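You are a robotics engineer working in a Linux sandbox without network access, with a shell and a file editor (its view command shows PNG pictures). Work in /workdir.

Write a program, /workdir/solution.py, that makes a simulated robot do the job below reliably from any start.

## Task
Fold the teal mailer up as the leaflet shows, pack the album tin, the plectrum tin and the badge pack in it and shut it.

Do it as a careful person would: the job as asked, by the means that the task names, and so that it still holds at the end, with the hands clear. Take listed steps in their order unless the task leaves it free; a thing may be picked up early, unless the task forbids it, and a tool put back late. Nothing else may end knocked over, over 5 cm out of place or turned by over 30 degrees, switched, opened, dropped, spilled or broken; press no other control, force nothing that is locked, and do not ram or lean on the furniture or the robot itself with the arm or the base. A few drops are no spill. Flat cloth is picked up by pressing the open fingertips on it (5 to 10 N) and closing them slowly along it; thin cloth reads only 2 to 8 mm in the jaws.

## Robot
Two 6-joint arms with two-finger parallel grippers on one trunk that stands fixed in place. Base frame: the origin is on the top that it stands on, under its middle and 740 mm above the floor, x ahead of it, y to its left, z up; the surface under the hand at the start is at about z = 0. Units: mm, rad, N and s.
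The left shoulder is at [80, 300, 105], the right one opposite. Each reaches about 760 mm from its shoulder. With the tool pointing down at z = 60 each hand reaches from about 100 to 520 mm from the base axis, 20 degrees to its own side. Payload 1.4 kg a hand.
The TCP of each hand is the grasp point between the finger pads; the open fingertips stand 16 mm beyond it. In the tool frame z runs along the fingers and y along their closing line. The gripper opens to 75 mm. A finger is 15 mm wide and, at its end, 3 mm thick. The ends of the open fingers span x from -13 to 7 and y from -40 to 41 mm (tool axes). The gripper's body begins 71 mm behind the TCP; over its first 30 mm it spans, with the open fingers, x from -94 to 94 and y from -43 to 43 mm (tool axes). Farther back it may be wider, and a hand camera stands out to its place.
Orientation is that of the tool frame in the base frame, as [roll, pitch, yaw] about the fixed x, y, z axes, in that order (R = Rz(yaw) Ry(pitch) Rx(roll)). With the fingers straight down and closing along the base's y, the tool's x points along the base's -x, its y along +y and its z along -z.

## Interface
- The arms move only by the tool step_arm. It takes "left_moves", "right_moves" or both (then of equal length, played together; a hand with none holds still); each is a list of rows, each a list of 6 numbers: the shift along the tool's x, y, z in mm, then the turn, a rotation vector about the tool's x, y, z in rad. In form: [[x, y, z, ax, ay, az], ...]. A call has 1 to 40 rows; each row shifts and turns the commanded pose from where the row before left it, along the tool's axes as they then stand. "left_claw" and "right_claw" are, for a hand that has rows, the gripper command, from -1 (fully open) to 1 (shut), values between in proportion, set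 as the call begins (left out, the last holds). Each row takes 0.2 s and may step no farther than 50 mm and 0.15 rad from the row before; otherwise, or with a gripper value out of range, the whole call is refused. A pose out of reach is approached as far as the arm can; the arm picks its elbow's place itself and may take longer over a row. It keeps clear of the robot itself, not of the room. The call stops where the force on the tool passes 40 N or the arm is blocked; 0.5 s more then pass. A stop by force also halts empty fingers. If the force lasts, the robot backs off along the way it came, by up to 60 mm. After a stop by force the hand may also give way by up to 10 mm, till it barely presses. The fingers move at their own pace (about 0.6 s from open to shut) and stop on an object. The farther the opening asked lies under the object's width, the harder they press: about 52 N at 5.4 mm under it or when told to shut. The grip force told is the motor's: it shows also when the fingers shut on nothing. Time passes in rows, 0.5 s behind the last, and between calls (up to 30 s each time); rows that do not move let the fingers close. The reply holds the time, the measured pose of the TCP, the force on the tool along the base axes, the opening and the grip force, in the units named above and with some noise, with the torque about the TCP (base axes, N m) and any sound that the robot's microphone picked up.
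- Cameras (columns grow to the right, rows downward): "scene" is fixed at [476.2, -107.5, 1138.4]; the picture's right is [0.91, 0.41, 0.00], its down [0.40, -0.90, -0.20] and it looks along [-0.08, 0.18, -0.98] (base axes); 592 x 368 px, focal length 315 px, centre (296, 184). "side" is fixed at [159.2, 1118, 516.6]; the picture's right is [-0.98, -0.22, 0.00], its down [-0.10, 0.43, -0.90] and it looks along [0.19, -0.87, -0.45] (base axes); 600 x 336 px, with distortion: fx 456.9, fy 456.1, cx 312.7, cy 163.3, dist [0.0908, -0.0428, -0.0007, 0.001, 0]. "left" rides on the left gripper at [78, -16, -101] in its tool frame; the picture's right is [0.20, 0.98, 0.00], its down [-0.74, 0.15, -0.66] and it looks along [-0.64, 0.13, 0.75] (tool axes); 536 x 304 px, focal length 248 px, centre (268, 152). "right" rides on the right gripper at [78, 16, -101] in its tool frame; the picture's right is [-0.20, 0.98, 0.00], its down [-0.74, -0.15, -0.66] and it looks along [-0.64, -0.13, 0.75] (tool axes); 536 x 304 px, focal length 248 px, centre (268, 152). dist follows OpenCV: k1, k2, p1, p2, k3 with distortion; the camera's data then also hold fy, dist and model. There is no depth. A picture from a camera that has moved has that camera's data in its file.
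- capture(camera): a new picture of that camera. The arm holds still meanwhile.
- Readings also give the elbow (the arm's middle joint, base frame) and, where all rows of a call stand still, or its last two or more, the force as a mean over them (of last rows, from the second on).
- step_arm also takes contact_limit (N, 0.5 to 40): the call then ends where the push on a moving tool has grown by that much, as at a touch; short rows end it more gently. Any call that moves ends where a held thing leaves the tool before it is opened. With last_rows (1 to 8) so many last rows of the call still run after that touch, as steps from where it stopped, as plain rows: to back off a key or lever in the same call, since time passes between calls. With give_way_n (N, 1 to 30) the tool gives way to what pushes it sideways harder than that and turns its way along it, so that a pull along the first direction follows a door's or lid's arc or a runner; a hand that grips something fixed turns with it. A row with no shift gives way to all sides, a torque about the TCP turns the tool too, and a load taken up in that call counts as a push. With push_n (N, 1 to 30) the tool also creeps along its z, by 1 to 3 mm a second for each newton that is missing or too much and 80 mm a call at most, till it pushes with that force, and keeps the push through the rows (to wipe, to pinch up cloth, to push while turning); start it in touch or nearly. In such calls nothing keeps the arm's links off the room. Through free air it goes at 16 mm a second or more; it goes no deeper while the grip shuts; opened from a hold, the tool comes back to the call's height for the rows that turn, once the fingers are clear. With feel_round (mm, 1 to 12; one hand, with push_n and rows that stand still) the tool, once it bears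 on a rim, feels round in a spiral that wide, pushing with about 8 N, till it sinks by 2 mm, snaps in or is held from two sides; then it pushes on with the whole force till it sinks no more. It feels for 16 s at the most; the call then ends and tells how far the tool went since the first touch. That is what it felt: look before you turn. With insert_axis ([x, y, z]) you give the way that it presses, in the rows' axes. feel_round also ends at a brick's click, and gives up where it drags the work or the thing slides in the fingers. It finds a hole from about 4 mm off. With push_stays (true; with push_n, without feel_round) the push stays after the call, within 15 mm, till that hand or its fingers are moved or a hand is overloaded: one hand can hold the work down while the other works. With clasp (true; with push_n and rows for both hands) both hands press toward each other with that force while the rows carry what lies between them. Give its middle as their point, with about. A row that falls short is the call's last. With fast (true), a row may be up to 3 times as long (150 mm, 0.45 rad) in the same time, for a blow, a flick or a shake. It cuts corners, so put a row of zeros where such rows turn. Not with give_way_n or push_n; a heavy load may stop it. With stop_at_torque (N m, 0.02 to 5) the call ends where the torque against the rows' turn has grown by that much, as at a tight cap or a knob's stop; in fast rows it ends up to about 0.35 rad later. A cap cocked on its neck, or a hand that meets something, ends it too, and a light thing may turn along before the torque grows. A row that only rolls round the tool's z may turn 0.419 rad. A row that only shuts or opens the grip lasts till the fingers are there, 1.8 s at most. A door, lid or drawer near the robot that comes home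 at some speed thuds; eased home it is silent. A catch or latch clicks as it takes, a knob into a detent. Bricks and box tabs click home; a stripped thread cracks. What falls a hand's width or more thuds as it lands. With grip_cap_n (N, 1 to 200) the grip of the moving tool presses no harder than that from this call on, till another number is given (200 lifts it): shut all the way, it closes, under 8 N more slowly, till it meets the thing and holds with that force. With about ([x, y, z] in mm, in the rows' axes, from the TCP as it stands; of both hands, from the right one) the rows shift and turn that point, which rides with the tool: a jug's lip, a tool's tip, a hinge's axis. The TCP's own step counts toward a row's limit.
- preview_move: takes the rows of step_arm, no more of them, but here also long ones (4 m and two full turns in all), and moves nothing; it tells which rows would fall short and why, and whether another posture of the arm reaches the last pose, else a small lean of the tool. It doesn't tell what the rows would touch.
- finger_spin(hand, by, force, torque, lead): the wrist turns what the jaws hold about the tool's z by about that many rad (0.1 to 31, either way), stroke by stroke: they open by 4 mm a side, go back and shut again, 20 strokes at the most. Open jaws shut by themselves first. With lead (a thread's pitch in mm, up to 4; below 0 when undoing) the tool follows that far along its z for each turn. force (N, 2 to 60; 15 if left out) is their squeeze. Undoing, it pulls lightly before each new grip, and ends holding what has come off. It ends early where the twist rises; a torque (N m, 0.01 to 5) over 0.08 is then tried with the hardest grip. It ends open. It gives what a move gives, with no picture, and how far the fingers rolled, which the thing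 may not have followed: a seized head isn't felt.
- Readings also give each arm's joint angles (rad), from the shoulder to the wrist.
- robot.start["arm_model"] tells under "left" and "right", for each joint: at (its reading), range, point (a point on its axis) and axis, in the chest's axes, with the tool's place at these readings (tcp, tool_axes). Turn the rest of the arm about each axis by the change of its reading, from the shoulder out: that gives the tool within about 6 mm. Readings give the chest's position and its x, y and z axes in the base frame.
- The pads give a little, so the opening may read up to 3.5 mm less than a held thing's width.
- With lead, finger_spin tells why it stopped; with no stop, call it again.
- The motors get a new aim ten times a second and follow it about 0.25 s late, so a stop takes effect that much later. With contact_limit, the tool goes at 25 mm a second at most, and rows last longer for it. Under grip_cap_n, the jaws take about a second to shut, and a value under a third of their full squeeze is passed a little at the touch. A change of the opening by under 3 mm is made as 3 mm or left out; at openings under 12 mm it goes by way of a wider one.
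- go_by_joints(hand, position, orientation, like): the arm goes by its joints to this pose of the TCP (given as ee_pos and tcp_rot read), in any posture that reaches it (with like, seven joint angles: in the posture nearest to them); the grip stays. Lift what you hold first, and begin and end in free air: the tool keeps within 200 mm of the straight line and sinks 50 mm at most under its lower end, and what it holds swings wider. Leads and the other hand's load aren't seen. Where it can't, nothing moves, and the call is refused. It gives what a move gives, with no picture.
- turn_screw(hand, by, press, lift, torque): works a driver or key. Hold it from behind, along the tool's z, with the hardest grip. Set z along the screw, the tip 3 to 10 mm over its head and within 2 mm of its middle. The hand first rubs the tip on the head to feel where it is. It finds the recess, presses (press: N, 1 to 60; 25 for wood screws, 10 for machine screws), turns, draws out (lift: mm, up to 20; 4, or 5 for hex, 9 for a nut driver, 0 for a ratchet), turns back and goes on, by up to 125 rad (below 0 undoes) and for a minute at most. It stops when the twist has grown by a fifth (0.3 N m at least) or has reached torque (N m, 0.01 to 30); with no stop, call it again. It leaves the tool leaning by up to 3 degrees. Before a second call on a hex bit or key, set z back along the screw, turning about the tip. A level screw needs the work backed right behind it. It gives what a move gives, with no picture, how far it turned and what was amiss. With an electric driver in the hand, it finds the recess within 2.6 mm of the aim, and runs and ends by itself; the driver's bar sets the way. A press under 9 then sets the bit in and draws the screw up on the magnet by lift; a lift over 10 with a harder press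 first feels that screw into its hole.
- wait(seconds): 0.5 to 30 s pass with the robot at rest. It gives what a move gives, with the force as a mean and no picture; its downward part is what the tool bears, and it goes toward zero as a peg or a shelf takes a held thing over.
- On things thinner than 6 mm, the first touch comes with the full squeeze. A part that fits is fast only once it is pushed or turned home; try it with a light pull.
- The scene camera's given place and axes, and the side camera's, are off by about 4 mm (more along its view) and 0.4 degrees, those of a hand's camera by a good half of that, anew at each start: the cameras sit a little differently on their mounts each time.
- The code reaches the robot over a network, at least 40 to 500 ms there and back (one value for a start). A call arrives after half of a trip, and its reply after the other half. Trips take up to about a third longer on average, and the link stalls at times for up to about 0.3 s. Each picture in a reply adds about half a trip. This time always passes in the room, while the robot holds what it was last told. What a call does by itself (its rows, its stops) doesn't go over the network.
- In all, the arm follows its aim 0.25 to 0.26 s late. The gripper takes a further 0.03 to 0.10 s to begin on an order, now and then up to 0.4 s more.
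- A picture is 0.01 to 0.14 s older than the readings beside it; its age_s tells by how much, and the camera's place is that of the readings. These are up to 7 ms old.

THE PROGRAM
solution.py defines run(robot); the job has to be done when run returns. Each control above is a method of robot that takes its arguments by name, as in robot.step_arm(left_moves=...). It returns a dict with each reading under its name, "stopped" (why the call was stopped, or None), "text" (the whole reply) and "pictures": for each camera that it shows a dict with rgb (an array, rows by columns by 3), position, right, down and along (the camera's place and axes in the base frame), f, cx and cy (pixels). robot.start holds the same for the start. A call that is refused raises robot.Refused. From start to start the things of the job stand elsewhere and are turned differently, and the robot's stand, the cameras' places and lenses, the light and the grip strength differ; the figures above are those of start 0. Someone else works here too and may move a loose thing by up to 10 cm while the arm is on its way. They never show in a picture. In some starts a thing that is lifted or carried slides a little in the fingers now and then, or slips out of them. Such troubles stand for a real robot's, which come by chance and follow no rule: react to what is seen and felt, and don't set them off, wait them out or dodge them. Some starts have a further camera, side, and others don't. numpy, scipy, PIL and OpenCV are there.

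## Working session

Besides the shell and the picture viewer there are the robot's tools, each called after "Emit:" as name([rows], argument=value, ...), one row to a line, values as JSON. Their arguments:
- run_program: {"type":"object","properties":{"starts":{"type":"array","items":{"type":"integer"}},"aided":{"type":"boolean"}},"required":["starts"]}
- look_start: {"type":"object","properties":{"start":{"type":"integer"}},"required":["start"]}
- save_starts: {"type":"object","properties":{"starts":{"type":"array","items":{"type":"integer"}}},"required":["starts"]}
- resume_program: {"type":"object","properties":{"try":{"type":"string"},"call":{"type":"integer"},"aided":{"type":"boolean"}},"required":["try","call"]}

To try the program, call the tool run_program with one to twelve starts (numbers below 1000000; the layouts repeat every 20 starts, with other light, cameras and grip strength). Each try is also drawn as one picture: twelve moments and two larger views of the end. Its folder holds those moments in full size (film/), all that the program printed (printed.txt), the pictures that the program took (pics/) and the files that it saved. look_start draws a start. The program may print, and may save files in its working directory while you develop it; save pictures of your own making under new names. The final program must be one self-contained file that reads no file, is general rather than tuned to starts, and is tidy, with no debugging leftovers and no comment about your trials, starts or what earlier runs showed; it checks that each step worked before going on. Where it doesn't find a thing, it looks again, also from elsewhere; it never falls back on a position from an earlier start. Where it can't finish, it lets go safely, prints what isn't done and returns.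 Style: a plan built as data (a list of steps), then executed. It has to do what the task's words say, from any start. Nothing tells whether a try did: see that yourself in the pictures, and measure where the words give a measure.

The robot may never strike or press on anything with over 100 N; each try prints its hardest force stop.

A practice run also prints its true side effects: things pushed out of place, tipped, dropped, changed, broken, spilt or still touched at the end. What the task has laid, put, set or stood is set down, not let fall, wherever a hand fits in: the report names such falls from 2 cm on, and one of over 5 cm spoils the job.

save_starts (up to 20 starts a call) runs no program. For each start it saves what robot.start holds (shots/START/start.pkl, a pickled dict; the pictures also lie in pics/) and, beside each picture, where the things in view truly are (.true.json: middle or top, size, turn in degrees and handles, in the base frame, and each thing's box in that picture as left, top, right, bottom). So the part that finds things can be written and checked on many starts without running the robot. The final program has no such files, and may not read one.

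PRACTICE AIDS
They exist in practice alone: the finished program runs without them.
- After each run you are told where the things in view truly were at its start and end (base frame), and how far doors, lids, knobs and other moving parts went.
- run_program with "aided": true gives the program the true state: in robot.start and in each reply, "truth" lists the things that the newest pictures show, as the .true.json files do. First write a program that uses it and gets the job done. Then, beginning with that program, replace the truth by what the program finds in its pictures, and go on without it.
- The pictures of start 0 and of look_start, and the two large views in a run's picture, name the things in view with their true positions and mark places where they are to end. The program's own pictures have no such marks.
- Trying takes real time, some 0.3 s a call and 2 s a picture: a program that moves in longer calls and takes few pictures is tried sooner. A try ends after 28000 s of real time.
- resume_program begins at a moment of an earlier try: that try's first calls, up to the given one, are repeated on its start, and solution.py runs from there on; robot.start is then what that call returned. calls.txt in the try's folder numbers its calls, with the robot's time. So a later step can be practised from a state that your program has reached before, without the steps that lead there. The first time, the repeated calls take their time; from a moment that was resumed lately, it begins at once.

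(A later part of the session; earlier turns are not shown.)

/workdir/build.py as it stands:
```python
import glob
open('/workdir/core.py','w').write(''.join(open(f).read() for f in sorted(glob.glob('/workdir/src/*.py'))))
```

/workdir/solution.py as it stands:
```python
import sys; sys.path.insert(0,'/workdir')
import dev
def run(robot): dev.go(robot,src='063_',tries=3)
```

```bash
cd /workdir; cat src/e_motion.py
```

```text
# ---------------------------------------------------------------- moving and looking

# The tool is to have these axes and its point (tool frame) is to be at place, pushing with push.
Aim = namedtuple('Aim', 'place axes point push', defaults=(TIP, np.zeros(3)))
# A thing in the hand: its centre and axes in the tool frame, and balls that stand for it.
Held = namedtuple('Held', 'name centre axes balls')
CLEARANCE = 18
NEAR_ENOUGH = 45               # by so much the hand's far end may miss an aim
SHORT_TABLE = 586              # no more table than this is counted on before its far edge is seen


def fixtures(far):
    """The trunk, the wall at the table's far edge, the furniture behind the robot, and the corner of the leaflet."""
    trunk = Slab([(52 * cs(a)[0], 52 * cs(a)[1]) for a in range(0, 360, 45)], 2400)
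    room = [rect(far + 4, 900, -900, 900), [(-70, -900), (-85, -250), (-150, 900), (-600, 0)],
            rect(-600, -46, -900, -390)]
    solids = [(slab, np.eye(3), np.zeros(3)) for slab in [trunk] + [Slab(outline, 2400) for outline in room]]
    for x, y in ((475, 185), (min(far - 200, 475), 355)):
        solids.append((Slab([(x, 0), (900, 0), (900, 285), (x + 140, 285)], 600), rx(90), (y + 300) * Y))
    return solids


def upright(camera, forward=0, sideways=0):
    """Fingers down with the camera toward that bearing, then pointed forward, away from the camera, and sideways."""
    return rz(camera + 180) @ ry(180) @ rx(-sideways) @ ry(-forward)


def leaning(toward, tilt, camera):
    """Fingers down with the camera toward that bearing, then pointed by tilt toward a level direction."""
    return turned(np.cross(unit(toward), Z) * np.radians(tilt)) @ upright(camera)


def inward(hand, down, back, roll):
    """Fingers pointing at the mailer from the hand's side, and down and back by these angles.
    At roll 0 the camera is toward the mailer's front, at roll 90 it is below."""
    side = SIDE[hand]
    z = vec(-side * cs(down)[0] * cs(back)[0], cs(down)[0] * cs(back)[1], -cs(down)[1])
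    x = vec(-side * cs(back)[1], -cs(back)[0], 0) * cs(roll)[0] + unit(z * z[2] - Z) * cs(roll)[1]
    return np.column_stack([x, np.cross(z, x), z])


class Hand:
    """One arm: what it was last told, and what it holds."""

    def __init__(self, name, start):
        self.name = name
        self.arm = Arm(start['arm_model'][name], vec(*start['chest position']))
        self.drift = np.zeros(6)          # the way each joint last went, -1 to 1
        self.opening, self.item, self.pinch = start[name + '_gripper_width'], None, None
        self.clicks = 0
        self.take_over(start)
        self.adrift = False               # whether the robot's command may differ from the one reckoned here
        self.lens = Camera(name, start['pictures'][name])
        (p, R), (place, axes) = self.command, self.lens.told
        self.mount = (place - p) @ R, R.T @ axes
        self.trail = []                   # postures since it was last in free air

    def read_joints(self, readings):
        return np.array(readings[self.name + '_joint angles'])[JOINTS]

    def take_over(self, readings):
        """The robot has made the measured pose its command."""
        self.q, self.load = self.read_joints(readings), np.zeros(6)
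        self.command = (np.array(readings[self.name + '_ee_pos'], float),
                        Rotation.from_euler('xyz', readings[self.name + '_tcp_rot']).as_matrix())

    def row(self, q, load, lead):
        """The next row for step_arm. The command goes beyond q by the load's due and, with lead, by the friction's."""
        self.drift = np.clip(self.drift + (q + load - self.q - self.load) / .004, -1, 1)
        self.q, self.load = q, load
        self.trail.append(q)
        beyond = q + load + lead * (FRICTION + BACKLASH) * self.drift
        (p0, R0), (p, R) = self.command, self.arm.pose(np.clip(beyond, *(self.arm.range + (.02, -.02)).T))
        shift, turn = (p - p0) @ R0, rotvec(R0.T @ R)
        share = 1 / max(1, np.linalg.norm(shift) / 49, np.linalg.norm(turn) / .148)
        self.command = p0 + R0 @ shift * share, R0 @ turned(turn * share)
        self.sent.append((q, load, self.command))
        return (np.r_[shift, turn] * share).tolist()

    def rows(self, track, lead):
        self.sent = [(self.q, self.load, self.command)]
        return [self.row(q, load, lead) for q, load in track]

    def wind_back(self, row, text):
        """The call ended with this row; the reply's text tells by how much this hand fell short in it."""
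        short = re.search(self.name + r' hand out of reach.*?short by ([\d.]+) mm and ([\d.]+) rad', text)
        (q0, load0, (p0, R0)), (q, load, (p, R)) = self.sent[row - 1:row + 1]
        turn, missing = rotvec(R0.T @ R), vec(*short.groups()) if short else np.zeros(2)
        done = np.maximum(1 - missing / (apart(p, p0) + .1, np.linalg.norm(turn) + .001), 0)
        self.q, self.load = q0 + (q - q0) * done.mean(), load0 + (load - load0) * done.mean()
        self.command = p0 + (p - p0) * done[0], R0 @ turned(turn * done[1])

    def balls(self, opening=None):
        """Balls for the hand, on the way to a coming opening too, and for what it carries."""
        opening = self.opening if opening is None else opening
        balls = [hand_balls(self.name, width) for width in np.unique(np.linspace(self.opening, opening, 3))]
        return np.vstack(balls + ([self.item.balls] if self.item else []))


class Rig:
    """The robot with all that is known about its work."""

    def __init__(self, robot):
        self.robot, self.readings = robot, robot.start
        self.hands = {name: Hand(name, robot.start) for name in HANDS}
        self.belief = Belief({name: hand.arm for name, hand in self.hands.items()})
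        self.items, self.packed = {}, []
        self.far, self.fixtures = None, fixtures(SHORT_TABLE)
        self.dice = np.random.default_rng(0)
        self.bound(self.stand(View('scene', robot.start['pictures']['scene']), {}))

    # ---- what is known

    def bound(self, view):
        """Notes the table's far edge, if the view shows it."""
        self.far = far_edge(view)
        self.fixtures = fixtures(self.far or SHORT_TABLE)

    def angle(self, crease):
        return self.belief.mean[self.belief.index(crease)]

    def frame(self):
        return self.belief.mean[:3] * (1, 1, 0), rz(self.belief.mean[5])

    def at(self, place, axes, point=TIP, push=(0, 0, 0)):
        """An aim given in the mailer's frame."""
        origin, R = self.frame()
        return Aim(origin + R @ vec(*place), R @ axes, vec(*point), R @ vec(*push))

    def tip(self, hand, point=TIP):
        """Where a point of the tool is in the room."""
        p, R = self.belief.arm(hand).pose(self.hands[hand].read_joints(self.readings))
        return p + R @ point

    def local(self, place):
        origin, R = self.frame()
        return (place - origin) @ R

    def width(self, hand):
        return self.readings[hand + '_gripper_width']

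    def balls(self, hand, q=None):
        q = self.hands[hand].read_joints(self.readings) if q is None else q
        return self.belief.arm(hand).balls(q, self.hands[hand].balls())

    def room(self, hand, opening=None, without=None, table=True):
        """A function that tells for a posture how far the arm is from everything.
        The other arm counts twice: where it truly is, and where the robot, which keeps clear of it, takes it to be."""
        arm, own, other = self.belief.arm(hand), self.hands[hand].balls(opening), self.hands[OTHER[hand]]
        card = [slab for slab in self.belief.mailer().slabs if table or slab[1][2, 2] < .99]
        solids = Solids(card + [item.slab() for name, item in self.items.items() if name != without] + self.fixtures)
        (true, other_radii), (told, _) = self.balls(other.name), other.arm.balls(other.q + other.load, other.balls())

        def clearance(q):
            centres, radii = arm.balls(q, own)
            count, upper, both = len(own), slice(len(own), len(own) + 4), radii[:, None] + other_radii
            between = (cdist(centres, true) - both).min() - 5
            if between < 70:
                between = min(between, (cdist(self.hands[hand].arm.balls(q, own)[0], told) - both).min() - 12)
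            return min(between, (solids.distance(centres) - radii).min(),
                       (centres[:, 2] - radii).min() if table else np.inf,
                       (cdist(centres[:count], centres[upper]) - radii[:count, None] - radii[upper]).min() - 5,
                       (apart(centres[:count], arm.base + 45 * Z) - radii[:count] - 60).min())
        return clearance

    # ---- moving

    def play(self, tracks, opening=None, cap=None, rest=0, lead=True):
        """Sends each hand's postures, given as (joint angles, allowance for the load).
        It goes on, a few times, after a row that falls short or card that slides in the fingers."""
        count = max(map(len, tracks.values())) + rest
        tracks = {self.hands[hand]: (track + [track[-1]] * count)[:count] for hand, track in tracks.items()}
        options = {} if cap is None else {'grip_cap_n': cap}
        if opening is not None:
            for hand in tracks:
                options[hand.name + '_claw'], hand.opening = float(1 - 2 * min(opening, OPEN) / OPEN), opening
        first, patience = 0, 3
        while first < count:
            moves = {hand.name + '_moves': hand.rows(track[first:first + 40], lead) for hand, track in tracks.items()}
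            self.readings = self.robot.step_arm(**moves, **options)
            text, stopped = self.readings['text'], self.readings['stopped']
            for hand in tracks:
                hand.clicks += sum(line.count('click') for line in text.splitlines() if line.startswith('heard'))
            if not stopped and 'out of reach' not in text:
                first += 40
                continue
            row, patience = re.search(r'row (\d+)', text), patience - 1
            for hand in tracks:
                hand.adrift = True
                if row and not stopped:
                    hand.wind_back(int(row[1]), text)
                else:
                    hand.take_over(self.readings)
            if stopped and 'held thing' in stopped and any(hand.item for hand in tracks):
                raise Slip(stopped)
            if stopped and 'held thing' not in stopped:
                raise Bump(stopped)
            if not row or not patience or 'other arm' in text:
                raise Trouble(stopped or 'the arm fell short')
            first = min(first + int(row[1]), count - 1)

    def settle(self, hand):
        """In free air, tells the robot outright the pose that the rows were meant to add up to."""
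        own = self.hands[hand]
        if own.adrift or np.abs(own.read_joints(self.readings) - own.q).max() > .04:
            with contextlib.suppress(self.robot.Refused):
                self.readings = self.robot.go_by_joints(
                    hand=hand, position=own.command[0].tolist(), like=list(self.readings[hand + '_joint angles']),
                    orientation=Rotation.from_matrix(own.command[1]).as_euler('xyz').tolist())
                own.adrift = False

    def track(self, hand, aims, step):
        """Postures along straight lines through the aims."""
        arm, q, load, track = self.belief.arm(hand), self.hands[hand].q, self.hands[hand].load, []
        for aim in aims:
            (p0, R0), load0 = arm.pose(q), load
            q1, miss = arm.solve(aim.place, aim.axes, q, point=aim.point)
            if miss > NEAR_ENOUGH:
                raise Trouble(f'the {hand} hand cannot reach {aim.place.round()}')
            load = aim.push @ arm.jacobian(q1, aim.place)[:3] / 1000 / STIFFNESS
            (a, A), (b, B), (p1, R1) = arm.pose(q + load0), arm.pose(q1 + load), arm.pose(q1)
            count = int(max(apart(a, b) / step, np.linalg.norm(rotvec(A.T @ B)) / .12)) + 1
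            turn = rotvec(R0.T @ R1)
            for share in np.arange(1, count + 1) / count:
                q = arm.solve(p0 + (p1 - p0) * share, R0 @ turned(turn * share), q)[0]
                track.append((q, load0 + (load - load0) * share))
        return track

    def move(self, hand, aims, step=15, **options):
        self.play({hand: self.track(hand, aims, step)}, **options)

    def move_both(self, aims, step=15, **options):
        self.play({hand: self.track(hand, aims[hand], step) for hand in HANDS}, **options)

    def grip(self, hand, opening, cap=200, rows=3):
        self.play({hand: [(self.hands[hand].q, self.hands[hand].load)] * rows}, opening, cap)

    def posture(self, hand, aim):
        arm = self.belief.arm(hand)
        return min(arm.solve(aim.place, aim.axes, self.hands[hand].q, 15, aim.point),
                   arm.posture(aim.place, aim.axes, aim.point), key=lambda found: round(found[1]))

    def route(self, hand, goal, opening):
        """Postures that lead to the goal through free air: two random trees are grown till they meet,
        and the way through them is drawn taut."""
        clearance, arm, start = self.room(hand, opening), self.hands[hand].arm, self.hands[hand].q
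        ends = [(q, clearance(q)) for q in (start, goal)]

        def span(a, b):
            return np.linalg.norm((a - b) * LEVERS)

        def free(a, b, least=CLEARANCE):
            shares = self.dice.permutation(np.linspace(0, 1, int(span(a, b) / 12) + 2)[1:])
            return all(clearance(q) > min(least, *(room - 3 + .12 * span(q, end) for end, room in ends))
                       for q in a + shares[:, None] * (b - a))
        trees, path = ([[start]], [[goal]]), [start, goal] if free(start, goal) else None
        for count in range(2500):
            if path:
                break
            mine, theirs = trees[count % 2], trees[1 - count % 2]
            branch = mine[self.dice.integers(len(mine))]
            q = branch[-1] + self.dice.normal(size=6) * self.dice.uniform(10, 70) / LEVERS
            if arm.margin(q) > .08 and abs(q[4] - np.pi / 2) < 1.3 and free(branch[-1], q):
                mine.append(branch + [q])
                nearest = min(theirs, key=lambda other: span(other[-1], q))
                if free(q, nearest[-1]):
                    path = (mine[-1] + nearest[::-1])[::1 if count % 2 == 0 else -1]
        if not path:
            raise Trouble(f'the {hand} hand finds no free way')
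        short = [start]
        while len(path) > 1:
            path = path[next(i for i in range(len(path) - 1, 0, -1) if i == 1 or free(path[0], path[i])):]
            short.append(path[0])
        for _, i, share in itertools.product(range(3), range(1, len(short) - 1), (.5, .25)):
            q = short[i] + share * ((short[i - 1] + short[i + 1]) / 2 - short[i])
            if free(short[i - 1], q, 1.5 * CLEARANCE) and free(q, short[i + 1], 1.5 * CLEARANCE):
                short[i] = q
        return short

    def make_room(self, hand, goal, opening=None):
        """Sends the other hand home if it is idle and this one would be cramped in that posture."""
        other = self.hands[OTHER[hand]]
        if self.room(hand, opening)(goal) < 4 and not (other.pinch or other.item or other.load.any()):
            self.go_home(other.name)

    def journey(self, hand, goal, opening=None):
        """Goes to a posture through free air."""
        self.make_room(hand, goal, opening)
        if self.room(hand, opening)(goal) < -4:
            raise Trouble(f'there is no room for the {hand} hand')
        arm, path, track = self.hands[hand].arm, self.route(hand, goal, opening), []
        for a, b in zip(path, path[1:]):
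            poses = [arm.pose(q) for q in np.linspace(a, b, 7)]
            pace = max(max(apart(p, p1) / 34, np.linalg.norm(rotvec(R.T @ R1)) / .13)
                       for (p, R), (p1, R1) in zip(poses, poses[1:]))
            track += [(q, np.zeros(6)) for q in np.linspace(a, b, int(6 * pace) + 2)[1:]]
            track += track[-1:]
        clearance = self.room(hand, opening)
        if opening not in (None, self.hands[hand].opening) and clearance(path[0]) < 8:
            clear = next((i for i, (q, _) in enumerate(track) if clearance(q) > 12), len(track) - 1)
            self.play({hand: track[:clear + 1]})
            track = track[clear:]
        self.play({hand: track}, opening)
        self.settle(hand)
        self.hands[hand].trail = [goal]

    def travel(self, hand, aim, opening=None):
        goal, miss = self.posture(hand, aim)
        if miss > NEAR_ENOUGH:
            raise Trouble(f'the {hand} hand cannot reach {aim.place.round()}')
        self.journey(hand, goal, opening)

    def go_home(self, hand):
        home = Aim(vec(265, -443 * SIDE[hand], 150), upright(180 - 35 * SIDE[hand], 10))
        self.travel(hand, home, None if self.hands[hand].item else OPEN)

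    def back_out(self, hand):
        """Goes back the way it came until it is clear."""
        trail, clearance, track = self.hands[hand].trail, self.room(hand), []
        if clearance(self.hands[hand].q) < 8 or self.hands[hand].load.any():
            nearest = min(range(len(trail)), key=lambda i: apart(trail[i], self.hands[hand].q) - i * 1e-4, default=-1)
            for q in trail[:nearest + 1][::-1]:
                track.append((q, np.zeros(6)))
                if clearance(q) > 12:
                    break
        if track:
            self.play({hand: track})

    # ---- looking

    def stand(self, camera, postures):
        """Tells a camera how the arms stand."""
        centres, radii = zip(*(self.balls(hand, postures.get(hand)) for hand in HANDS))
        camera.balls = np.vstack(centres), np.concatenate(radii)
        if camera.name in HANDS:
            hand = self.hands[camera.name]
            q = postures.get(camera.name, hand.read_joints(self.readings))
            camera.joints = q, q - BACKLASH * hand.drift
        self.belief.aim(camera, self.belief.mean)
        return camera

    def picture(self, name):
        return self.stand(View(name, self.robot.capture(camera=name)['pictures'][name]), {})

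    def vantage(self, hand, target, wanted, clear=25):
        """Goes to where the hand's camera will tell most about the wanted entries of the belief, if it can."""
        own, arm, clearance, choices = self.hands[hand], self.belief.arm(hand), self.room(hand), []
        balls, homeward = own.balls(), np.degrees(np.arctan2(*(arm.base - target)[1::-1]))
        for _ in range(400):
            R = upright(homeward + self.dice.uniform(-100, 100), self.dice.uniform(-20, 55), self.dice.uniform(-30, 30))
            sight = R @ own.mount[1] @ unit([self.dice.uniform(-.5, .5), self.dice.uniform(-.45, -.1), 1])
            place = target - sight * self.dice.uniform(170, 360) - R @ own.mount[0]
            if (place[2] + balls[:, :3] @ R[2] - balls[:, 3]).min() < clear or apart(place, arm.base) > 640:
                continue
            q, miss = arm.posture(place, R)
            if miss < 1 and arm.margin(q) > .2 and abs(q[4] - np.pi / 2) < 1.2 and clearance(q) > clear:
                camera, (p, R) = copy.copy(own.lens), own.arm.pose(q)
                camera.told = p + R @ own.mount[0], R @ own.mount[1]
                gain = self.belief.gain(self.stand(camera, {hand: q}), wanted)
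                choices.append((gain - np.linalg.norm((q - own.q) * LEVERS) / 1000, q))
                if len(choices) == 20:
                    break
        if choices:
            self.journey(hand, max(choices, key=lambda choice: choice[0])[1])
        return bool(choices)

    def glance(self, hand, watch=None):
        """Looks from where the hand is and from above. Seeks the mailer anew if it is not where it was."""
        views = [self.picture(hand), self.picture('scene')]
        if self.belief.absorb(views, watch):
            return True
        before = self.belief.mean.copy(), self.belief.cov.copy()
        self.belief.search(views[1], 130, 42)
        if self.belief.absorb(views, watch):
            return True
        self.belief.mean, self.belief.cov = before
        return False

    def inspect(self, hand, watch=None, slip=3, also=None):
        """Finds the mailer and the angles of the watched creases, within the range given for each.
        An angle that is not as expected has to be seen twice. The creases in also, and those that don't fit
        the pictures, are watched as well, but not insisted on."""
        belief, needed, fitted = self.belief, set(watch or ()), False
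        watch, guesses = (watch or {}) | (also or {}), {crease: [self.angle(crease)] for crease in CREASES}
        belief.loosen(slip)
        for count in range(6):
            belief.expect({crease: guesses[crease][-1] for crease in watch}, 10)
            panels = [belief.mailer().slabs[list(PANELS).index(name)] for name in watch or ['floor']]
            target = np.mean([R @ panel.corners.mean(0) + t for panel, R, t in panels], 0)
            if not count or self.vantage(hand, target, [0, 1, 5] + [belief.index(crease) for crease in watch]):
                fitted = self.glance(hand, watch)
                for crease in filter(belief.sure_of, list(watch) if fitted else ()):
                    if np.abs(np.subtract(guesses[crease], self.angle(crease))).min() < 9:
                        del watch[crease]
                    guesses[crease].append(self.angle(crease))
                for crease in belief.misfits() if count < 3 else ():
                    watch.setdefault(crease, (max(self.angle(crease) - 90, -50), min(self.angle(crease) + 40, 120)))
            if fitted and not (watch if count < 3 else needed & set(watch)):
                return belief.expect({crease: guesses[crease][-1] for crease in watch}, 6)
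        raise Trouble('the cameras do not make out the ' + ' and the '.join(needed & set(watch) or ['mailer']))

    def approach(self, hand, opening, *where):
        """Travels to a pose in the mailer's frame and makes sure that the mailer is still there."""
        for _ in range(3):
            aim = self.at(*where)
            self.travel(hand, aim, opening)
            self.inspect(hand, slip=1)
            if apart(self.tip(hand, aim.point), self.at(*where).place) < 12:
                return
        raise Trouble('the mailer does not stay put')
```

```bash
cd /workdir; python build.py; cmp core.py <(cat core.py) && cp core.py solution.py; wc solution.py; grep -n "open(\|import dev\|truth\|pickle\|/workdir" solution.py | head; head -40 solution.py
```

```text
  2060  13028 102362 solution.py
"""Folds the teal mailer up as its leaflet shows, packs the three things in it and shuts it.

The cameras fit a model of the mailer, a tree of stiff panels, to the edges that they see; the same
fit finds out by how much the arms' readings are off. All handling is laid out in the mailer's own
frame. PLAN, at the end, lists the steps. Each step looks at what it did and is tried again if need be.
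Lengths are in mm, forces in N and angles in degrees, but those of joints in rad.
"""
import contextlib
import copy
import itertools
import re
from collections import namedtuple

import cv2
import numpy as np
from scipy.linalg import block_diag
from scipy.spatial.distance import cdist
from scipy.spatial.transform import Rotation

X, Y, Z = np.eye(3)
HANDS = ('left', 'right')
SIDE = {'left': -1, 'right': 1}
OTHER = {'left': 'right', 'right': 'left'}


class Trouble(Exception):
    """Something did not go as it should."""


class Slip(Trouble):
    """What the hand carried has left it, or has slid in the fingers."""


class Bump(Trouble):
    """The robot stopped because a hand met too much force."""


# ---------------------------------------------------------------- small geometry

def vec(*a):
```

Emit:
run_program(starts=[80,81,82,83,84,85,86,87,88,89,90,91])

```text
start 80: the program ran to its end; ended at 1004 s after 529 calls; force stops 1, the hardest at 40 N; side effects: none; picture: runs/070_start80/film.png
truly, at the start (base frame, mm): teal mailer middle [213.0, 84.0, 2.0], turned -88.0 degrees; album tin middle [390.0, -226.0, 8.0], turned -145.0 degrees; teal mailer inside top [217.0, 84.0, 3.0], turned -88.0 degrees; plectrum tin middle [542.0, -287.0, 8.0], turned -101.0 degrees; badge pack middle [487.0, -135.0, 8.0], turned 1.0 degrees; teal mailer left lid wing middle [398.0, 205.0, 2.0], turned to 0.0 degrees (shut 90.0, open 0.0); teal mailer left back ear middle [302.0, 209.0, 2.0], turned to 0.0 degrees (shut 90.0, open 0.0); teal mailer left inner wall middle [205.0, 298.0, 2.0], turned to 0.0 degrees (shut 90.0, open 0.0); teal mailer left wall top middle [206.0, 259.0, 2.0], turned to 0.0 degrees (shut 90.0, open 0.0); teal mailer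 lid middle [402.0, 91.0, 2.0], turned to -0.0 degrees (shut 90.0, open 0.0); teal mailer left outer wall middle [208.0, 219.0, 2.0], turned to -0.0 degrees (shut 90.0, open 0.0); teal mailer tuck flap middle [492.0, 94.0, 2.0], turned to -0.0 degrees (shut 90.0, open 0.0); teal mailer back wall middle [308.0, 87.0, 2.0], turned to -0.0 degrees (shut 90.0, open 0.0); teal mailer right inner wall middle [220.0, -130.0, 2.0], turned to 0.0 degrees (shut 90.0, open 0.0); teal mailer right lid wing middle [406.0, -23.0, 2.0], turned to 0.0 degrees (shut 90.0, open 0.0); teal mailer right wall top middle [219.0, -91.0, 2.0], turned to 0.0 degrees (shut 90.0, open 0.0)
truly, at the end (base frame, mm): teal mailer middle [322.0, -22.0, 2.0], turned -88.0 degrees; album tin middle [330.0, -22.0, 11.0], turned -177.0 degrees; teal mailer inside top [326.0, -22.0, 3.0], turned -88.0 degrees; plectrum tin middle [333.0, -21.0, 27.0], turned 2.0 degrees; badge pack middle [332.0, -22.0, 43.0], turned 3.0 degrees; teal mailer right wall top middle [325.0, -117.0, 75.0], turned to 79.7 degrees (shut 90.0, open 0.0); teal mailer right front ear middle [292.0, -119.0, 37.0], turned to 89.5 degrees (shut 90.0, open 0.0); teal mailer right outer wall middle [325.0, -121.0, 38.0], turned to 89.7 degrees (shut 90.0, open 0.0); teal mailer right inner wall middle [325.0, -114.0, 40.0], turned to 99.7 degrees (shut 90.0, open 0.0); teal mailer right lid wing middle [326.0, -110.0, 45.0], turned to 89.2 degrees (shut 90.0, open 0.0); teal mailer right back ear middle [357.0, -116.0, 36.0], turned to 89.5 degrees (shut 90.0, open 0.0); mailer leaflet middle [629.0, 505.0, 133.0], turned -90.0 degrees; teal mailer left wall top middle [318.0, 73.0, 75.0], turned to 80.2 degrees (shut 90.0, open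 0.0); teal mailer left outer wall middle [318.0, 76.0, 38.0], turned to 89.7 degrees (shut 90.0, open 0.0); teal mailer left front ear middle [285.0, 72.0, 37.0], turned to 89.5 degrees (shut 90.0, open 0.0); teal mailer left inner wall middle [318.0, 69.0, 40.0], turned to 99.1 degrees (shut 90.0, open 0.0)
truly, parts that move: teal mailer left lid wing turns from 90 (shut) to 0 (open) degrees: 0 at the start, 0 to 172 on the way, 103.2 at the end; teal mailer left back ear turns from 90 (shut) to 0 (open) degrees: 0 at the start, -58.7 to 170.1 on the way, 89.5 at the end; teal mailer left inner wall turns from 90 (shut) to 0 (open) degrees: 0 at the start, -0.1 to 111.3 on the way, 99.1 at the end; teal mailer left wall top turns from 90 (shut) to 0 (open) degrees: 0 at the start, 0 to 98.2 on the way, 80.2 at the end; teal mailer lid turns from 90 (shut) to 0 (open) degrees: -0 at the start, -11.7 to 91.3 on the way, 91.3 at the end; teal mailer left outer wall turns from 90 (shut) to 0 (open) degrees: -0 at the start, -0.1 to 90 on the way, 89.7 at the end; teal mailer tuck flap turns from 90 (shut) to 0 (open) degrees: -0 at the start, -0 to 119.9 on the way, 88.4 at the end; teal mailer back wall turns from 90 (shut) to 0 (open) degrees: -0 at the start, -0 to 157.3 on the way, 91 at the end
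Trying to fold the left wing: the mailer does not stay put.
The mailer is folded, packed and shut.

start 81: the program ran to its end; ended at 931 s after 473 calls; force stops 0; side effects: none; picture: runs/070_start81/film.png
truly, at the start (base frame, mm): teal mailer middle [294.0, 111.0, 2.0], turned 75.0 degrees; album tin middle [399.0, -215.0, 8.0], turned 30.0 degrees; teal mailer inside top [290.0, 112.0, 3.0], turned 75.0 degrees; plectrum tin middle [449.0, -325.0, 8.0], turned 87.0 degrees; badge pack middle [525.0, -218.0, 8.0], turned 129.0 degrees; teal mailer right inner wall middle [348.0, 318.0, 2.0], turned to 0.0 degrees (shut 90.0, open 0.0); teal mailer right wall top middle [338.0, 280.0, 2.0], turned to 0.0 degrees (shut 90.0, open 0.0); teal mailer right outer wall middle [328.0, 241.0, 2.0], turned to -0.0 degrees (shut 90.0, open 0.0); teal mailer right front ear middle [416.0, 204.0, 2.0], turned to -0.0 degrees (shut 90.0, open 0.0); teal mailer right back ear middle [233.0, 252.0, 2.0], turned to 0.0 degrees (shut 90.0, open 0.0); teal mailer front wall middle [386.0, 87.0, 2.0], turned to 0.0 degrees (shut 90.0, open 0.0); teal mailer back wall middle [201.0, 135.0, 2.0], turned to -0.0 degrees (shut 90.0, open 0.0); teal mailer left inner wall middle [240.0, -96.0, 2.0], turned to 0.0 degrees (shut 90.0, open 0.0); teal mailer right lid wing middle [140.0, 269.0, 2.0], turned to 0.0 degrees (shut 90.0, open 0.0); teal mailer left front ear middle [354.0, -30.0, 2.0], turned to -0.0 degrees (shut 90.0, open 0.0); teal mailer left wall top middle [250.0, -58.0, 2.0], turned to 0.0 degrees (shut 90.0, open 0.0)
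truly, at the end (base frame, mm): teal mailer middle [334.0, -33.0, 2.0], turned -86.0 degrees; album tin middle [341.0, -34.0, 11.0], turned 5.0 degrees; teal mailer inside top [338.0, -33.0, 3.0], turned -86.0 degrees; plectrum tin middle [343.0, -32.0, 27.0], turned 3.0 degrees; badge pack middle [340.0, -33.0, 43.0], turned -176.0 degrees; teal mailer right wall top middle [341.0, -128.0, 75.0], turned to 80.9 degrees (shut 90.0, open 0.0); teal mailer right front ear middle [308.0, -131.0, 37.0], turned to 89.5 degrees (shut 90.0, open 0.0); teal mailer right outer wall middle [341.0, -132.0, 38.0], turned to 89.7 degrees (shut 90.0, open 0.0); teal mailer right inner wall middle [341.0, -124.0, 40.0], turned to 98.5 degrees (shut 90.0, open 0.0); teal mailer right lid wing middle [342.0, -120.0, 45.0], turned to 89.2 degrees (shut 90.0, open 0.0); teal mailer right back ear middle [373.0, -126.0, 36.0], turned to 89.5 degrees (shut 90.0, open 0.0); mailer leaflet middle [629.0, 505.0, 133.0], turned -90.0 degrees; teal mailer left wall top middle [326.0, 62.0, 75.0], turned to 81.2 degrees (shut 90.0, open 0.0); teal mailer left outer wall middle [326.0, 65.0, 38.0], turned to 89.7 degrees (shut 90.0, open 0.0); teal mailer left front ear middle [293.0, 59.0, 37.0], turned to 89.5 degrees (shut 90.0, open 0.0); bench video light middle [296.0, 810.0, 257.0], turned 54.0 degrees
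truly, parts that move: teal mailer right inner wall turns from 90 (shut) to 0 (open) degrees: 0 at the start, 0 to 110.6 on the way, 98.5 at the end; teal mailer right wall top turns from 90 (shut) to 0 (open) degrees: 0 at the start, 0 to 98.1 on the way, 80.9 at the end; teal mailer right outer wall turns from 90 (shut) to 0 (open) degrees: -0 at the start, -0 to 90.3 on the way, 89.7 at the end; teal mailer right front ear turns from 90 (shut) to 0 (open) degrees: -0 at the start, -32.2 to 166.3 on the way, 89.5 at the end; teal mailer right back ear turns from 90 (shut) to 0 (open) degrees: 0 at the start, -34 to 171.8 on the way, 89.5 at the end; teal mailer front wall turns from 90 (shut) to 0 (open) degrees: 0 at the start, -0.1 to 148.7 on the way, 89.3 at the end; teal mailer back wall turns from 90 (shut) to 0 (open) degrees: -0 at the start, -0.1 to 150.4 on the way, 91 at the end; teal mailer left inner wall turns from 90 (shut) to 0 (open) degrees: 0 at the start, 0 to 108.8 on the way, 98.1 at the end
The mailer is folded, packed and shut.

start 82: the program ran to its end; ended at 930 s after 482 calls; force stops 0; side effects: none; picture: runs/070_start82/film.png
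truly, at the start (base frame, mm): teal mailer middle [416.0, 39.0, 2.0], turned -93.0 degrees; album tin middle [189.0, -181.0, 8.0], turned 125.0 degrees; teal mailer inside top [420.0, 39.0, 3.0], turned -93.0 degrees; plectrum tin middle [548.0, -227.0, 8.0], turned -93.0 degrees; badge pack middle [302.0, -261.0, 8.0], turned 136.0 degrees; teal mailer left inner wall middle [426.0, 253.0, 2.0], turned to 0.0 degrees (shut 90.0, open 0.0); teal mailer left wall top middle [424.0, 214.0, 2.0], turned to 0.0 degrees (shut 90.0, open 0.0); teal mailer left outer wall middle [423.0, 174.0, 2.0], turned to -0.0 degrees (shut 90.0, open 0.0); teal mailer right inner wall middle [406.0, -175.0, 2.0], turned to 0.0 degrees (shut 90.0, open 0.0); teal mailer left front ear middle [328.0, 165.0, 2.0], turned to -0.0 degrees (shut 90.0, open 0.0); teal mailer right wall top middle [408.0, -135.0, 2.0], turned to 0.0 degrees (shut 90.0, open 0.0); teal mailer left back ear middle [516.0, 156.0, 2.0], turned to 0.0 degrees (shut 90.0, open 0.0); teal mailer right outer wall middle [410.0, -96.0, 2.0], turned to -0.0 degrees (shut 90.0, open 0.0); teal mailer right front ear middle [316.0, -78.0, 2.0], turned to -0.0 degrees (shut 90.0, open 0.0); teal mailer right back ear middle [504.0, -87.0, 2.0], turned to 0.0 degrees (shut 90.0, open 0.0); teal mailer left lid wing middle [611.0, 144.0, 2.0], turned to 0.0 degrees (shut 90.0, open 0.0)
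truly, at the end (base frame, mm): teal mailer middle [322.0, -36.0, 2.0], turned -87.0 degrees; album tin middle [330.0, -40.0, 11.0], turned 3.0 degrees; teal mailer inside top [326.0, -36.0, 3.0], turned -87.0 degrees; plectrum tin middle [332.0, -39.0, 27.0], turned -178.0 degrees; badge pack middle [332.0, -39.0, 43.0], turned -175.0 degrees; teal mailer right wall top middle [326.0, -131.0, 75.0], turned to 81.3 degrees (shut 90.0, open 0.0); teal mailer right outer wall middle [326.0, -135.0, 38.0], turned to 89.7 degrees (shut 90.0, open 0.0); teal mailer right inner wall middle [326.0, -128.0, 40.0], turned to 98.1 degrees (shut 90.0, open 0.0); teal mailer right lid wing middle [327.0, -124.0, 45.0], turned to 89.2 degrees (shut 90.0, open 0.0); teal mailer right back ear middle [358.0, -130.0, 36.0], turned to 89.5 degrees (shut 90.0, open 0.0); mailer leaflet middle [629.0, 505.0, 133.0], turned -90.0 degrees; teal mailer left wall top middle [317.0, 59.0, 75.0], turned to 81.3 degrees (shut 90.0, open 0.0); teal mailer left outer wall middle [317.0, 62.0, 38.0], turned to 89.7 degrees (shut 90.0, open 0.0); teal mailer left front ear middle [284.0, 57.0, 37.0], turned to 89.5 degrees (shut 90.0, open 0.0); teal mailer left inner wall middle [317.0, 55.0, 40.0], turned to 98.1 degrees (shut 90.0, open 0.0); teal mailer left back ear middle [349.0, 60.0, 36.0], turned to 89.5 degrees (shut 90.0, open 0.0)
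truly, parts that move: teal mailer left inner wall turns from 90 (shut) to 0 (open) degrees: 0 at the start, -0.1 to 101.5 on the way, 98.1 at the end; teal mailer left wall top turns from 90 (shut) to 0 (open) degrees: 0 at the start, 0 to 98.3 on the way, 81.3 at the end; teal mailer left outer wall turns from 90 (shut) to 0 (open) degrees: -0 at the start, -0.1 to 90.3 on the way, 89.7 at the end; teal mailer right inner wall turns from 90 (shut) to 0 (open) degrees: 0 at the start, -0.1 to 107.3 on the way, 98.1 at the end; teal mailer left front ear turns from 90 (shut) to 0 (open) degrees: -0 at the start, -34.3 to 160.5 on the way, 89.5 at the end; teal mailer right wall top turns from 90 (shut) to 0 (open) degrees: 0 at the start, 0 to 97.1 on the way, 81.3 at the end; teal mailer left back ear turns from 90 (shut) to 0 (open) degrees: 0 at the start, -71.5 to 172 on the way, 89.5 at the end; teal mailer right outer wall turns from 90 (shut) to 0 (open) degrees: -0 at the start, -0 to 89.9 on the way, 89.7 at the end
The mailer is folded, packed and shut.

start 83: the program ran to its end; ended at 844 s after 473 calls; force stops 0; side effects: none; picture: runs/070_start83/film.png
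truly, at the start (base frame, mm): teal mailer middle [217.0, 71.0, 2.0], turned -27.0 degrees; album tin middle [269.0, -165.0, 8.0], turned 141.0 degrees; teal mailer inside top [219.0, 75.0, 3.0], turned -27.0 degrees; plectrum tin middle [581.0, -293.0, 8.0], turned 93.0 degrees; badge pack middle [459.0, -163.0, 8.0], turned -82.0 degrees; teal mailer tuck flap middle [346.0, 319.0, 2.0], turned to -0.0 degrees (shut 90.0, open 0.0); teal mailer right lid wing middle [406.0, 186.0, 2.0], turned to 0.0 degrees (shut 90.0, open 0.0); teal mailer lid middle [304.0, 239.0, 2.0], turned to -0.0 degrees (shut 90.0, open 0.0); teal mailer back wall middle [261.0, 156.0, 2.0], turned to -0.0 degrees (shut 90.0, open 0.0); teal mailer left lid wing middle [203.0, 292.0, 2.0], turned to 0.0 degrees (shut 90.0, open 0.0); teal mailer right back ear middle [368.0, 99.0, 2.0], turned to 0.0 degrees (shut 90.0, open 0.0); mailer leaflet middle [629.0, 455.0, 133.0], turned -90.0 degrees; teal mailer right front ear middle [281.0, -68.0, 2.0], turned to -0.0 degrees (shut 90.0, open 0.0); teal mailer left back ear middle [153.0, 211.0, 2.0], turned to 0.0 degrees (shut 90.0, open 0.0); teal mailer right inner wall middle [407.0, -27.0, 2.0], turned to 0.0 degrees (shut 90.0, open 0.0); teal mailer right wall top middle [372.0, -9.0, 2.0], turned to 0.0 degrees (shut 90.0, open 0.0)
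truly, at the end (base frame, mm): teal mailer middle [316.0, -30.0, 2.0], turned -87.0 degrees; album tin middle [325.0, -30.0, 11.0], turned -177.0 degrees; teal mailer inside top [320.0, -30.0, 3.0], turned -87.0 degrees; plectrum tin middle [326.0, -28.0, 27.0], turned -178.0 degrees; badge pack middle [329.0, -27.0, 43.0], turned 2.0 degrees; teal mailer right wall top middle [321.0, -125.0, 75.0], turned to 80.7 degrees (shut 90.0, open 0.0); teal mailer right front ear middle [289.0, -127.0, 37.0], turned to 89.5 degrees (shut 90.0, open 0.0); teal mailer right outer wall middle [322.0, -129.0, 38.0], turned to 89.7 degrees (shut 90.0, open 0.0); teal mailer right inner wall middle [321.0, -122.0, 40.0], turned to 98.6 degrees (shut 90.0, open 0.0); teal mailer right lid wing middle [323.0, -118.0, 45.0], turned to 89.2 degrees (shut 90.0, open 0.0); teal mailer right back ear middle [353.0, -124.0, 36.0], turned to 89.5 degrees (shut 90.0, open 0.0); mailer leaflet middle [629.0, 455.0, 133.0], turned -90.0 degrees; bench video light middle [296.0, 760.0, 257.0], turned 54.0 degrees; teal mailer left wall top middle [311.0, 65.0, 75.0], turned to 81.0 degrees (shut 90.0, open 0.0); teal mailer left outer wall middle [311.0, 68.0, 38.0], turned to 89.7 degrees (shut 90.0, open 0.0); teal mailer left front ear middle [278.0, 63.0, 37.0], turned to 89.5 degrees (shut 90.0, open 0.0)
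truly, parts that move: teal mailer tuck flap turns from 90 (shut) to 0 (open) degrees: -0 at the start, -0 to 117.9 on the way, 88.4 at the end; teal mailer right lid wing turns from 90 (shut) to 0 (open) degrees: 0 at the start, 0 to 116.3 on the way, 89.2 at the end; teal mailer lid turns from 90 (shut) to 0 (open) degrees: -0 at the start, -1.5 to 91.3 on the way, 91.3 at the end; teal mailer back wall turns from 90 (shut) to 0 (open) degrees: -0 at the start, -0.1 to 151.3 on the way, 91 at the end; teal mailer left lid wing turns from 90 (shut) to 0 (open) degrees: 0 at the start, -4.4 to 172 on the way, 103.2 at the end; teal mailer right back ear turns from 90 (shut) to 0 (open) degrees: 0 at the start, -37.2 to 171.9 on the way, 89.5 at the end; teal mailer right front ear turns from 90 (shut) to 0 (open) degrees: -0 at the start, -44.5 to 169.1 on the way, 89.5 at the end; teal mailer left back ear turns from 90 (shut) to 0 (open) degrees: 0 at the start, -37.2 to 154 on the way, 89.5 at the end
The mailer is folded, packed and shut.

start 84: the program ran to its end; ended at 1008 s after 525 calls; force stops 0; side effects: mo picks was dropped, not set down; picture: runs/070_start84/film.png
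truly, at the start (base frame, mm): teal mailer middle [173.0, 106.0, 2.0], turned -122.0 degrees; album tin middle [178.0, -232.0, 8.0], turned -84.0 degrees; teal mailer inside top [177.0, 104.0, 3.0], turned -122.0 degrees; plectrum tin middle [440.0, -322.0, 8.0], turned 26.0 degrees; badge pack middle [312.0, -217.0, 8.0], turned 167.0 degrees; teal mailer left inner wall middle [286.0, 288.0, 2.0], turned to 0.0 degrees (shut 90.0, open 0.0); teal mailer left wall top middle [265.0, 255.0, 2.0], turned to 0.0 degrees (shut 90.0, open 0.0); teal mailer left back ear middle [317.0, 160.0, 2.0], turned to 0.0 degrees (shut 90.0, open 0.0); teal mailer left outer wall middle [244.0, 221.0, 2.0], turned to -0.0 degrees (shut 90.0, open 0.0); teal mailer left lid wing middle [394.0, 104.0, 2.0], turned to 0.0 degrees (shut 90.0, open 0.0); teal mailer right lid wing middle [274.0, -91.0, 2.0], turned to 0.0 degrees (shut 90.0, open 0.0); teal mailer left front ear middle [157.0, 259.0, 2.0], turned to -0.0 degrees (shut 90.0, open 0.0); teal mailer tuck flap middle [411.0, -41.0, 2.0], turned to -0.0 degrees (shut 90.0, open 0.0); teal mailer back wall middle [255.0, 56.0, 2.0], turned to -0.0 degrees (shut 90.0, open 0.0); mailer leaflet middle [629.0, 505.0, 133.0], turned -90.0 degrees; teal mailer lid middle [334.0, 6.0, 2.0], turned to -0.0 degrees (shut 90.0, open 0.0)
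truly, at the end (base frame, mm): teal mailer middle [330.0, -20.0, 2.0], turned -91.0 degrees; album tin middle [339.0, -23.0, 11.0], turned 178.0 degrees; teal mailer inside top [334.0, -20.0, 3.0], turned -91.0 degrees; plectrum tin middle [394.0, 691.0, 8.0], turned -84.0 degrees; badge pack middle [390.0, -421.0, 8.0], turned 179.0 degrees; teal mailer right lid wing middle [390.0, -135.0, 132.0], turned to 0.6 degrees (shut 90.0, open 0.0); teal mailer right wall top middle [328.0, -115.0, 75.0], turned to 80.1 degrees (shut 90.0, open 0.0); teal mailer right front ear middle [295.0, -114.0, 37.0], turned to 89.5 degrees (shut 90.0, open 0.0); teal mailer right outer wall middle [328.0, -118.0, 38.0], turned to 89.7 degrees (shut 90.0, open 0.0); teal mailer right inner wall middle [328.0, -111.0, 40.0], turned to 99.2 degrees (shut 90.0, open 0.0); teal mailer right back ear middle [361.0, -115.0, 37.0], turned to 89.5 degrees (shut 90.0, open 0.0); mailer leaflet middle [629.0, 505.0, 133.0], turned -90.0 degrees; teal mailer left lid wing middle [397.0, 93.0, 132.0], turned to -6.5 degrees (shut 90.0, open 0.0); teal mailer left wall top middle [331.0, 75.0, 75.0], turned to 80.2 degrees (shut 90.0, open 0.0); teal mailer left front ear middle [298.0, 76.0, 37.0], turned to 89.5 degrees (shut 90.0, open 0.0); teal mailer left outer wall middle [331.0, 79.0, 38.0], turned to 89.7 degrees (shut 90.0, open 0.0)
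truly, parts that move: teal mailer left inner wall turns from 90 (shut) to 0 (open) degrees: 0 at the start, -0.1 to 112 on the way, 99.1 at the end; teal mailer left wall top turns from 90 (shut) to 0 (open) degrees: 0 at the start, 0 to 98.2 on the way, 80.2 at the end; teal mailer left back ear turns from 90 (shut) to 0 (open) degrees: 0 at the start, -57.9 to 163.2 on the way, 89.5 at the end; teal mailer left outer wall turns from 90 (shut) to 0 (open) degrees: -0 at the start, -0.3 to 90 on the way, 89.7 at the end; teal mailer left lid wing turns from 90 (shut) to 0 (open) degrees: 0 at the start, -6.5 to 0.2 on the way, -6.5 at the end; teal mailer right lid wing turns from 90 (shut) to 0 (open) degrees: 0 at the start, 0 to 0.7 on the way, 0.6 at the end; teal mailer left front ear turns from 90 (shut) to 0 (open) degrees: -0 at the start, -34.5 to 155.2 on the way, 89.5 at the end; teal mailer tuck flap turns from 90 (shut) to 0 (open) degrees: -0 at the start, -0 to 50.4 on the way, 19.1 at the end
Trying to pack the plectrum tin: stopped in row 38 (right hand): the held thing left the tool; the commanded pose is now the measured one.
Trying to pack the plectrum tin: the plectrum tin is not to be seen.
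Trying to pack the plectrum tin: the plectrum tin is not to be seen.
Trying to pack the plectrum tin: the plectrum tin is not to be seen.
Not done: pack the plectrum tin; pack the badge pack; fold the left wing; fold the right wing; tuck the flap in; shut the lid

start 85: the program ran to its end; ended at 897 s after 525 calls; force stops 0; side effects: none; picture: runs/070_start85/film.png
truly, at the start (base frame, mm): teal mailer middle [342.0, 38.0, 2.0], turned -79.0 degrees; album tin middle [323.0, -285.0, 8.0], turned -149.0 degrees; teal mailer inside top [346.0, 39.0, 3.0], turned -79.0 degrees; plectrum tin middle [446.0, -351.0, 8.0], turned 43.0 degrees; badge pack middle [560.0, -186.0, 8.0], turned -127.0 degrees; teal mailer left inner wall middle [300.0, 248.0, 2.0], turned to 0.0 degrees (shut 90.0, open 0.0); teal mailer left back ear middle [410.0, 176.0, 2.0], turned to 0.0 degrees (shut 90.0, open 0.0); teal mailer left wall top middle [308.0, 210.0, 2.0], turned to 0.0 degrees (shut 90.0, open 0.0); teal mailer right inner wall middle [385.0, -172.0, 2.0], turned to 0.0 degrees (shut 90.0, open 0.0); teal mailer left outer wall middle [315.0, 171.0, 2.0], turned to -0.0 degrees (shut 90.0, open 0.0); teal mailer left lid wing middle [505.0, 188.0, 2.0], turned to 0.0 degrees (shut 90.0, open 0.0); teal mailer right wall top middle [377.0, -133.0, 2.0], turned to 0.0 degrees (shut 90.0, open 0.0); teal mailer right outer wall middle [369.0, -94.0, 2.0], turned to -0.0 degrees (shut 90.0, open 0.0); teal mailer left front ear middle [226.0, 139.0, 2.0], turned to -0.0 degrees (shut 90.0, open 0.0); teal mailer right front ear middle [274.0, -99.0, 2.0], turned to -0.0 degrees (shut 90.0, open 0.0); teal mailer back wall middle [436.0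, 57.0, 2.0], turned to -0.0 degrees (shut 90.0, open 0.0)
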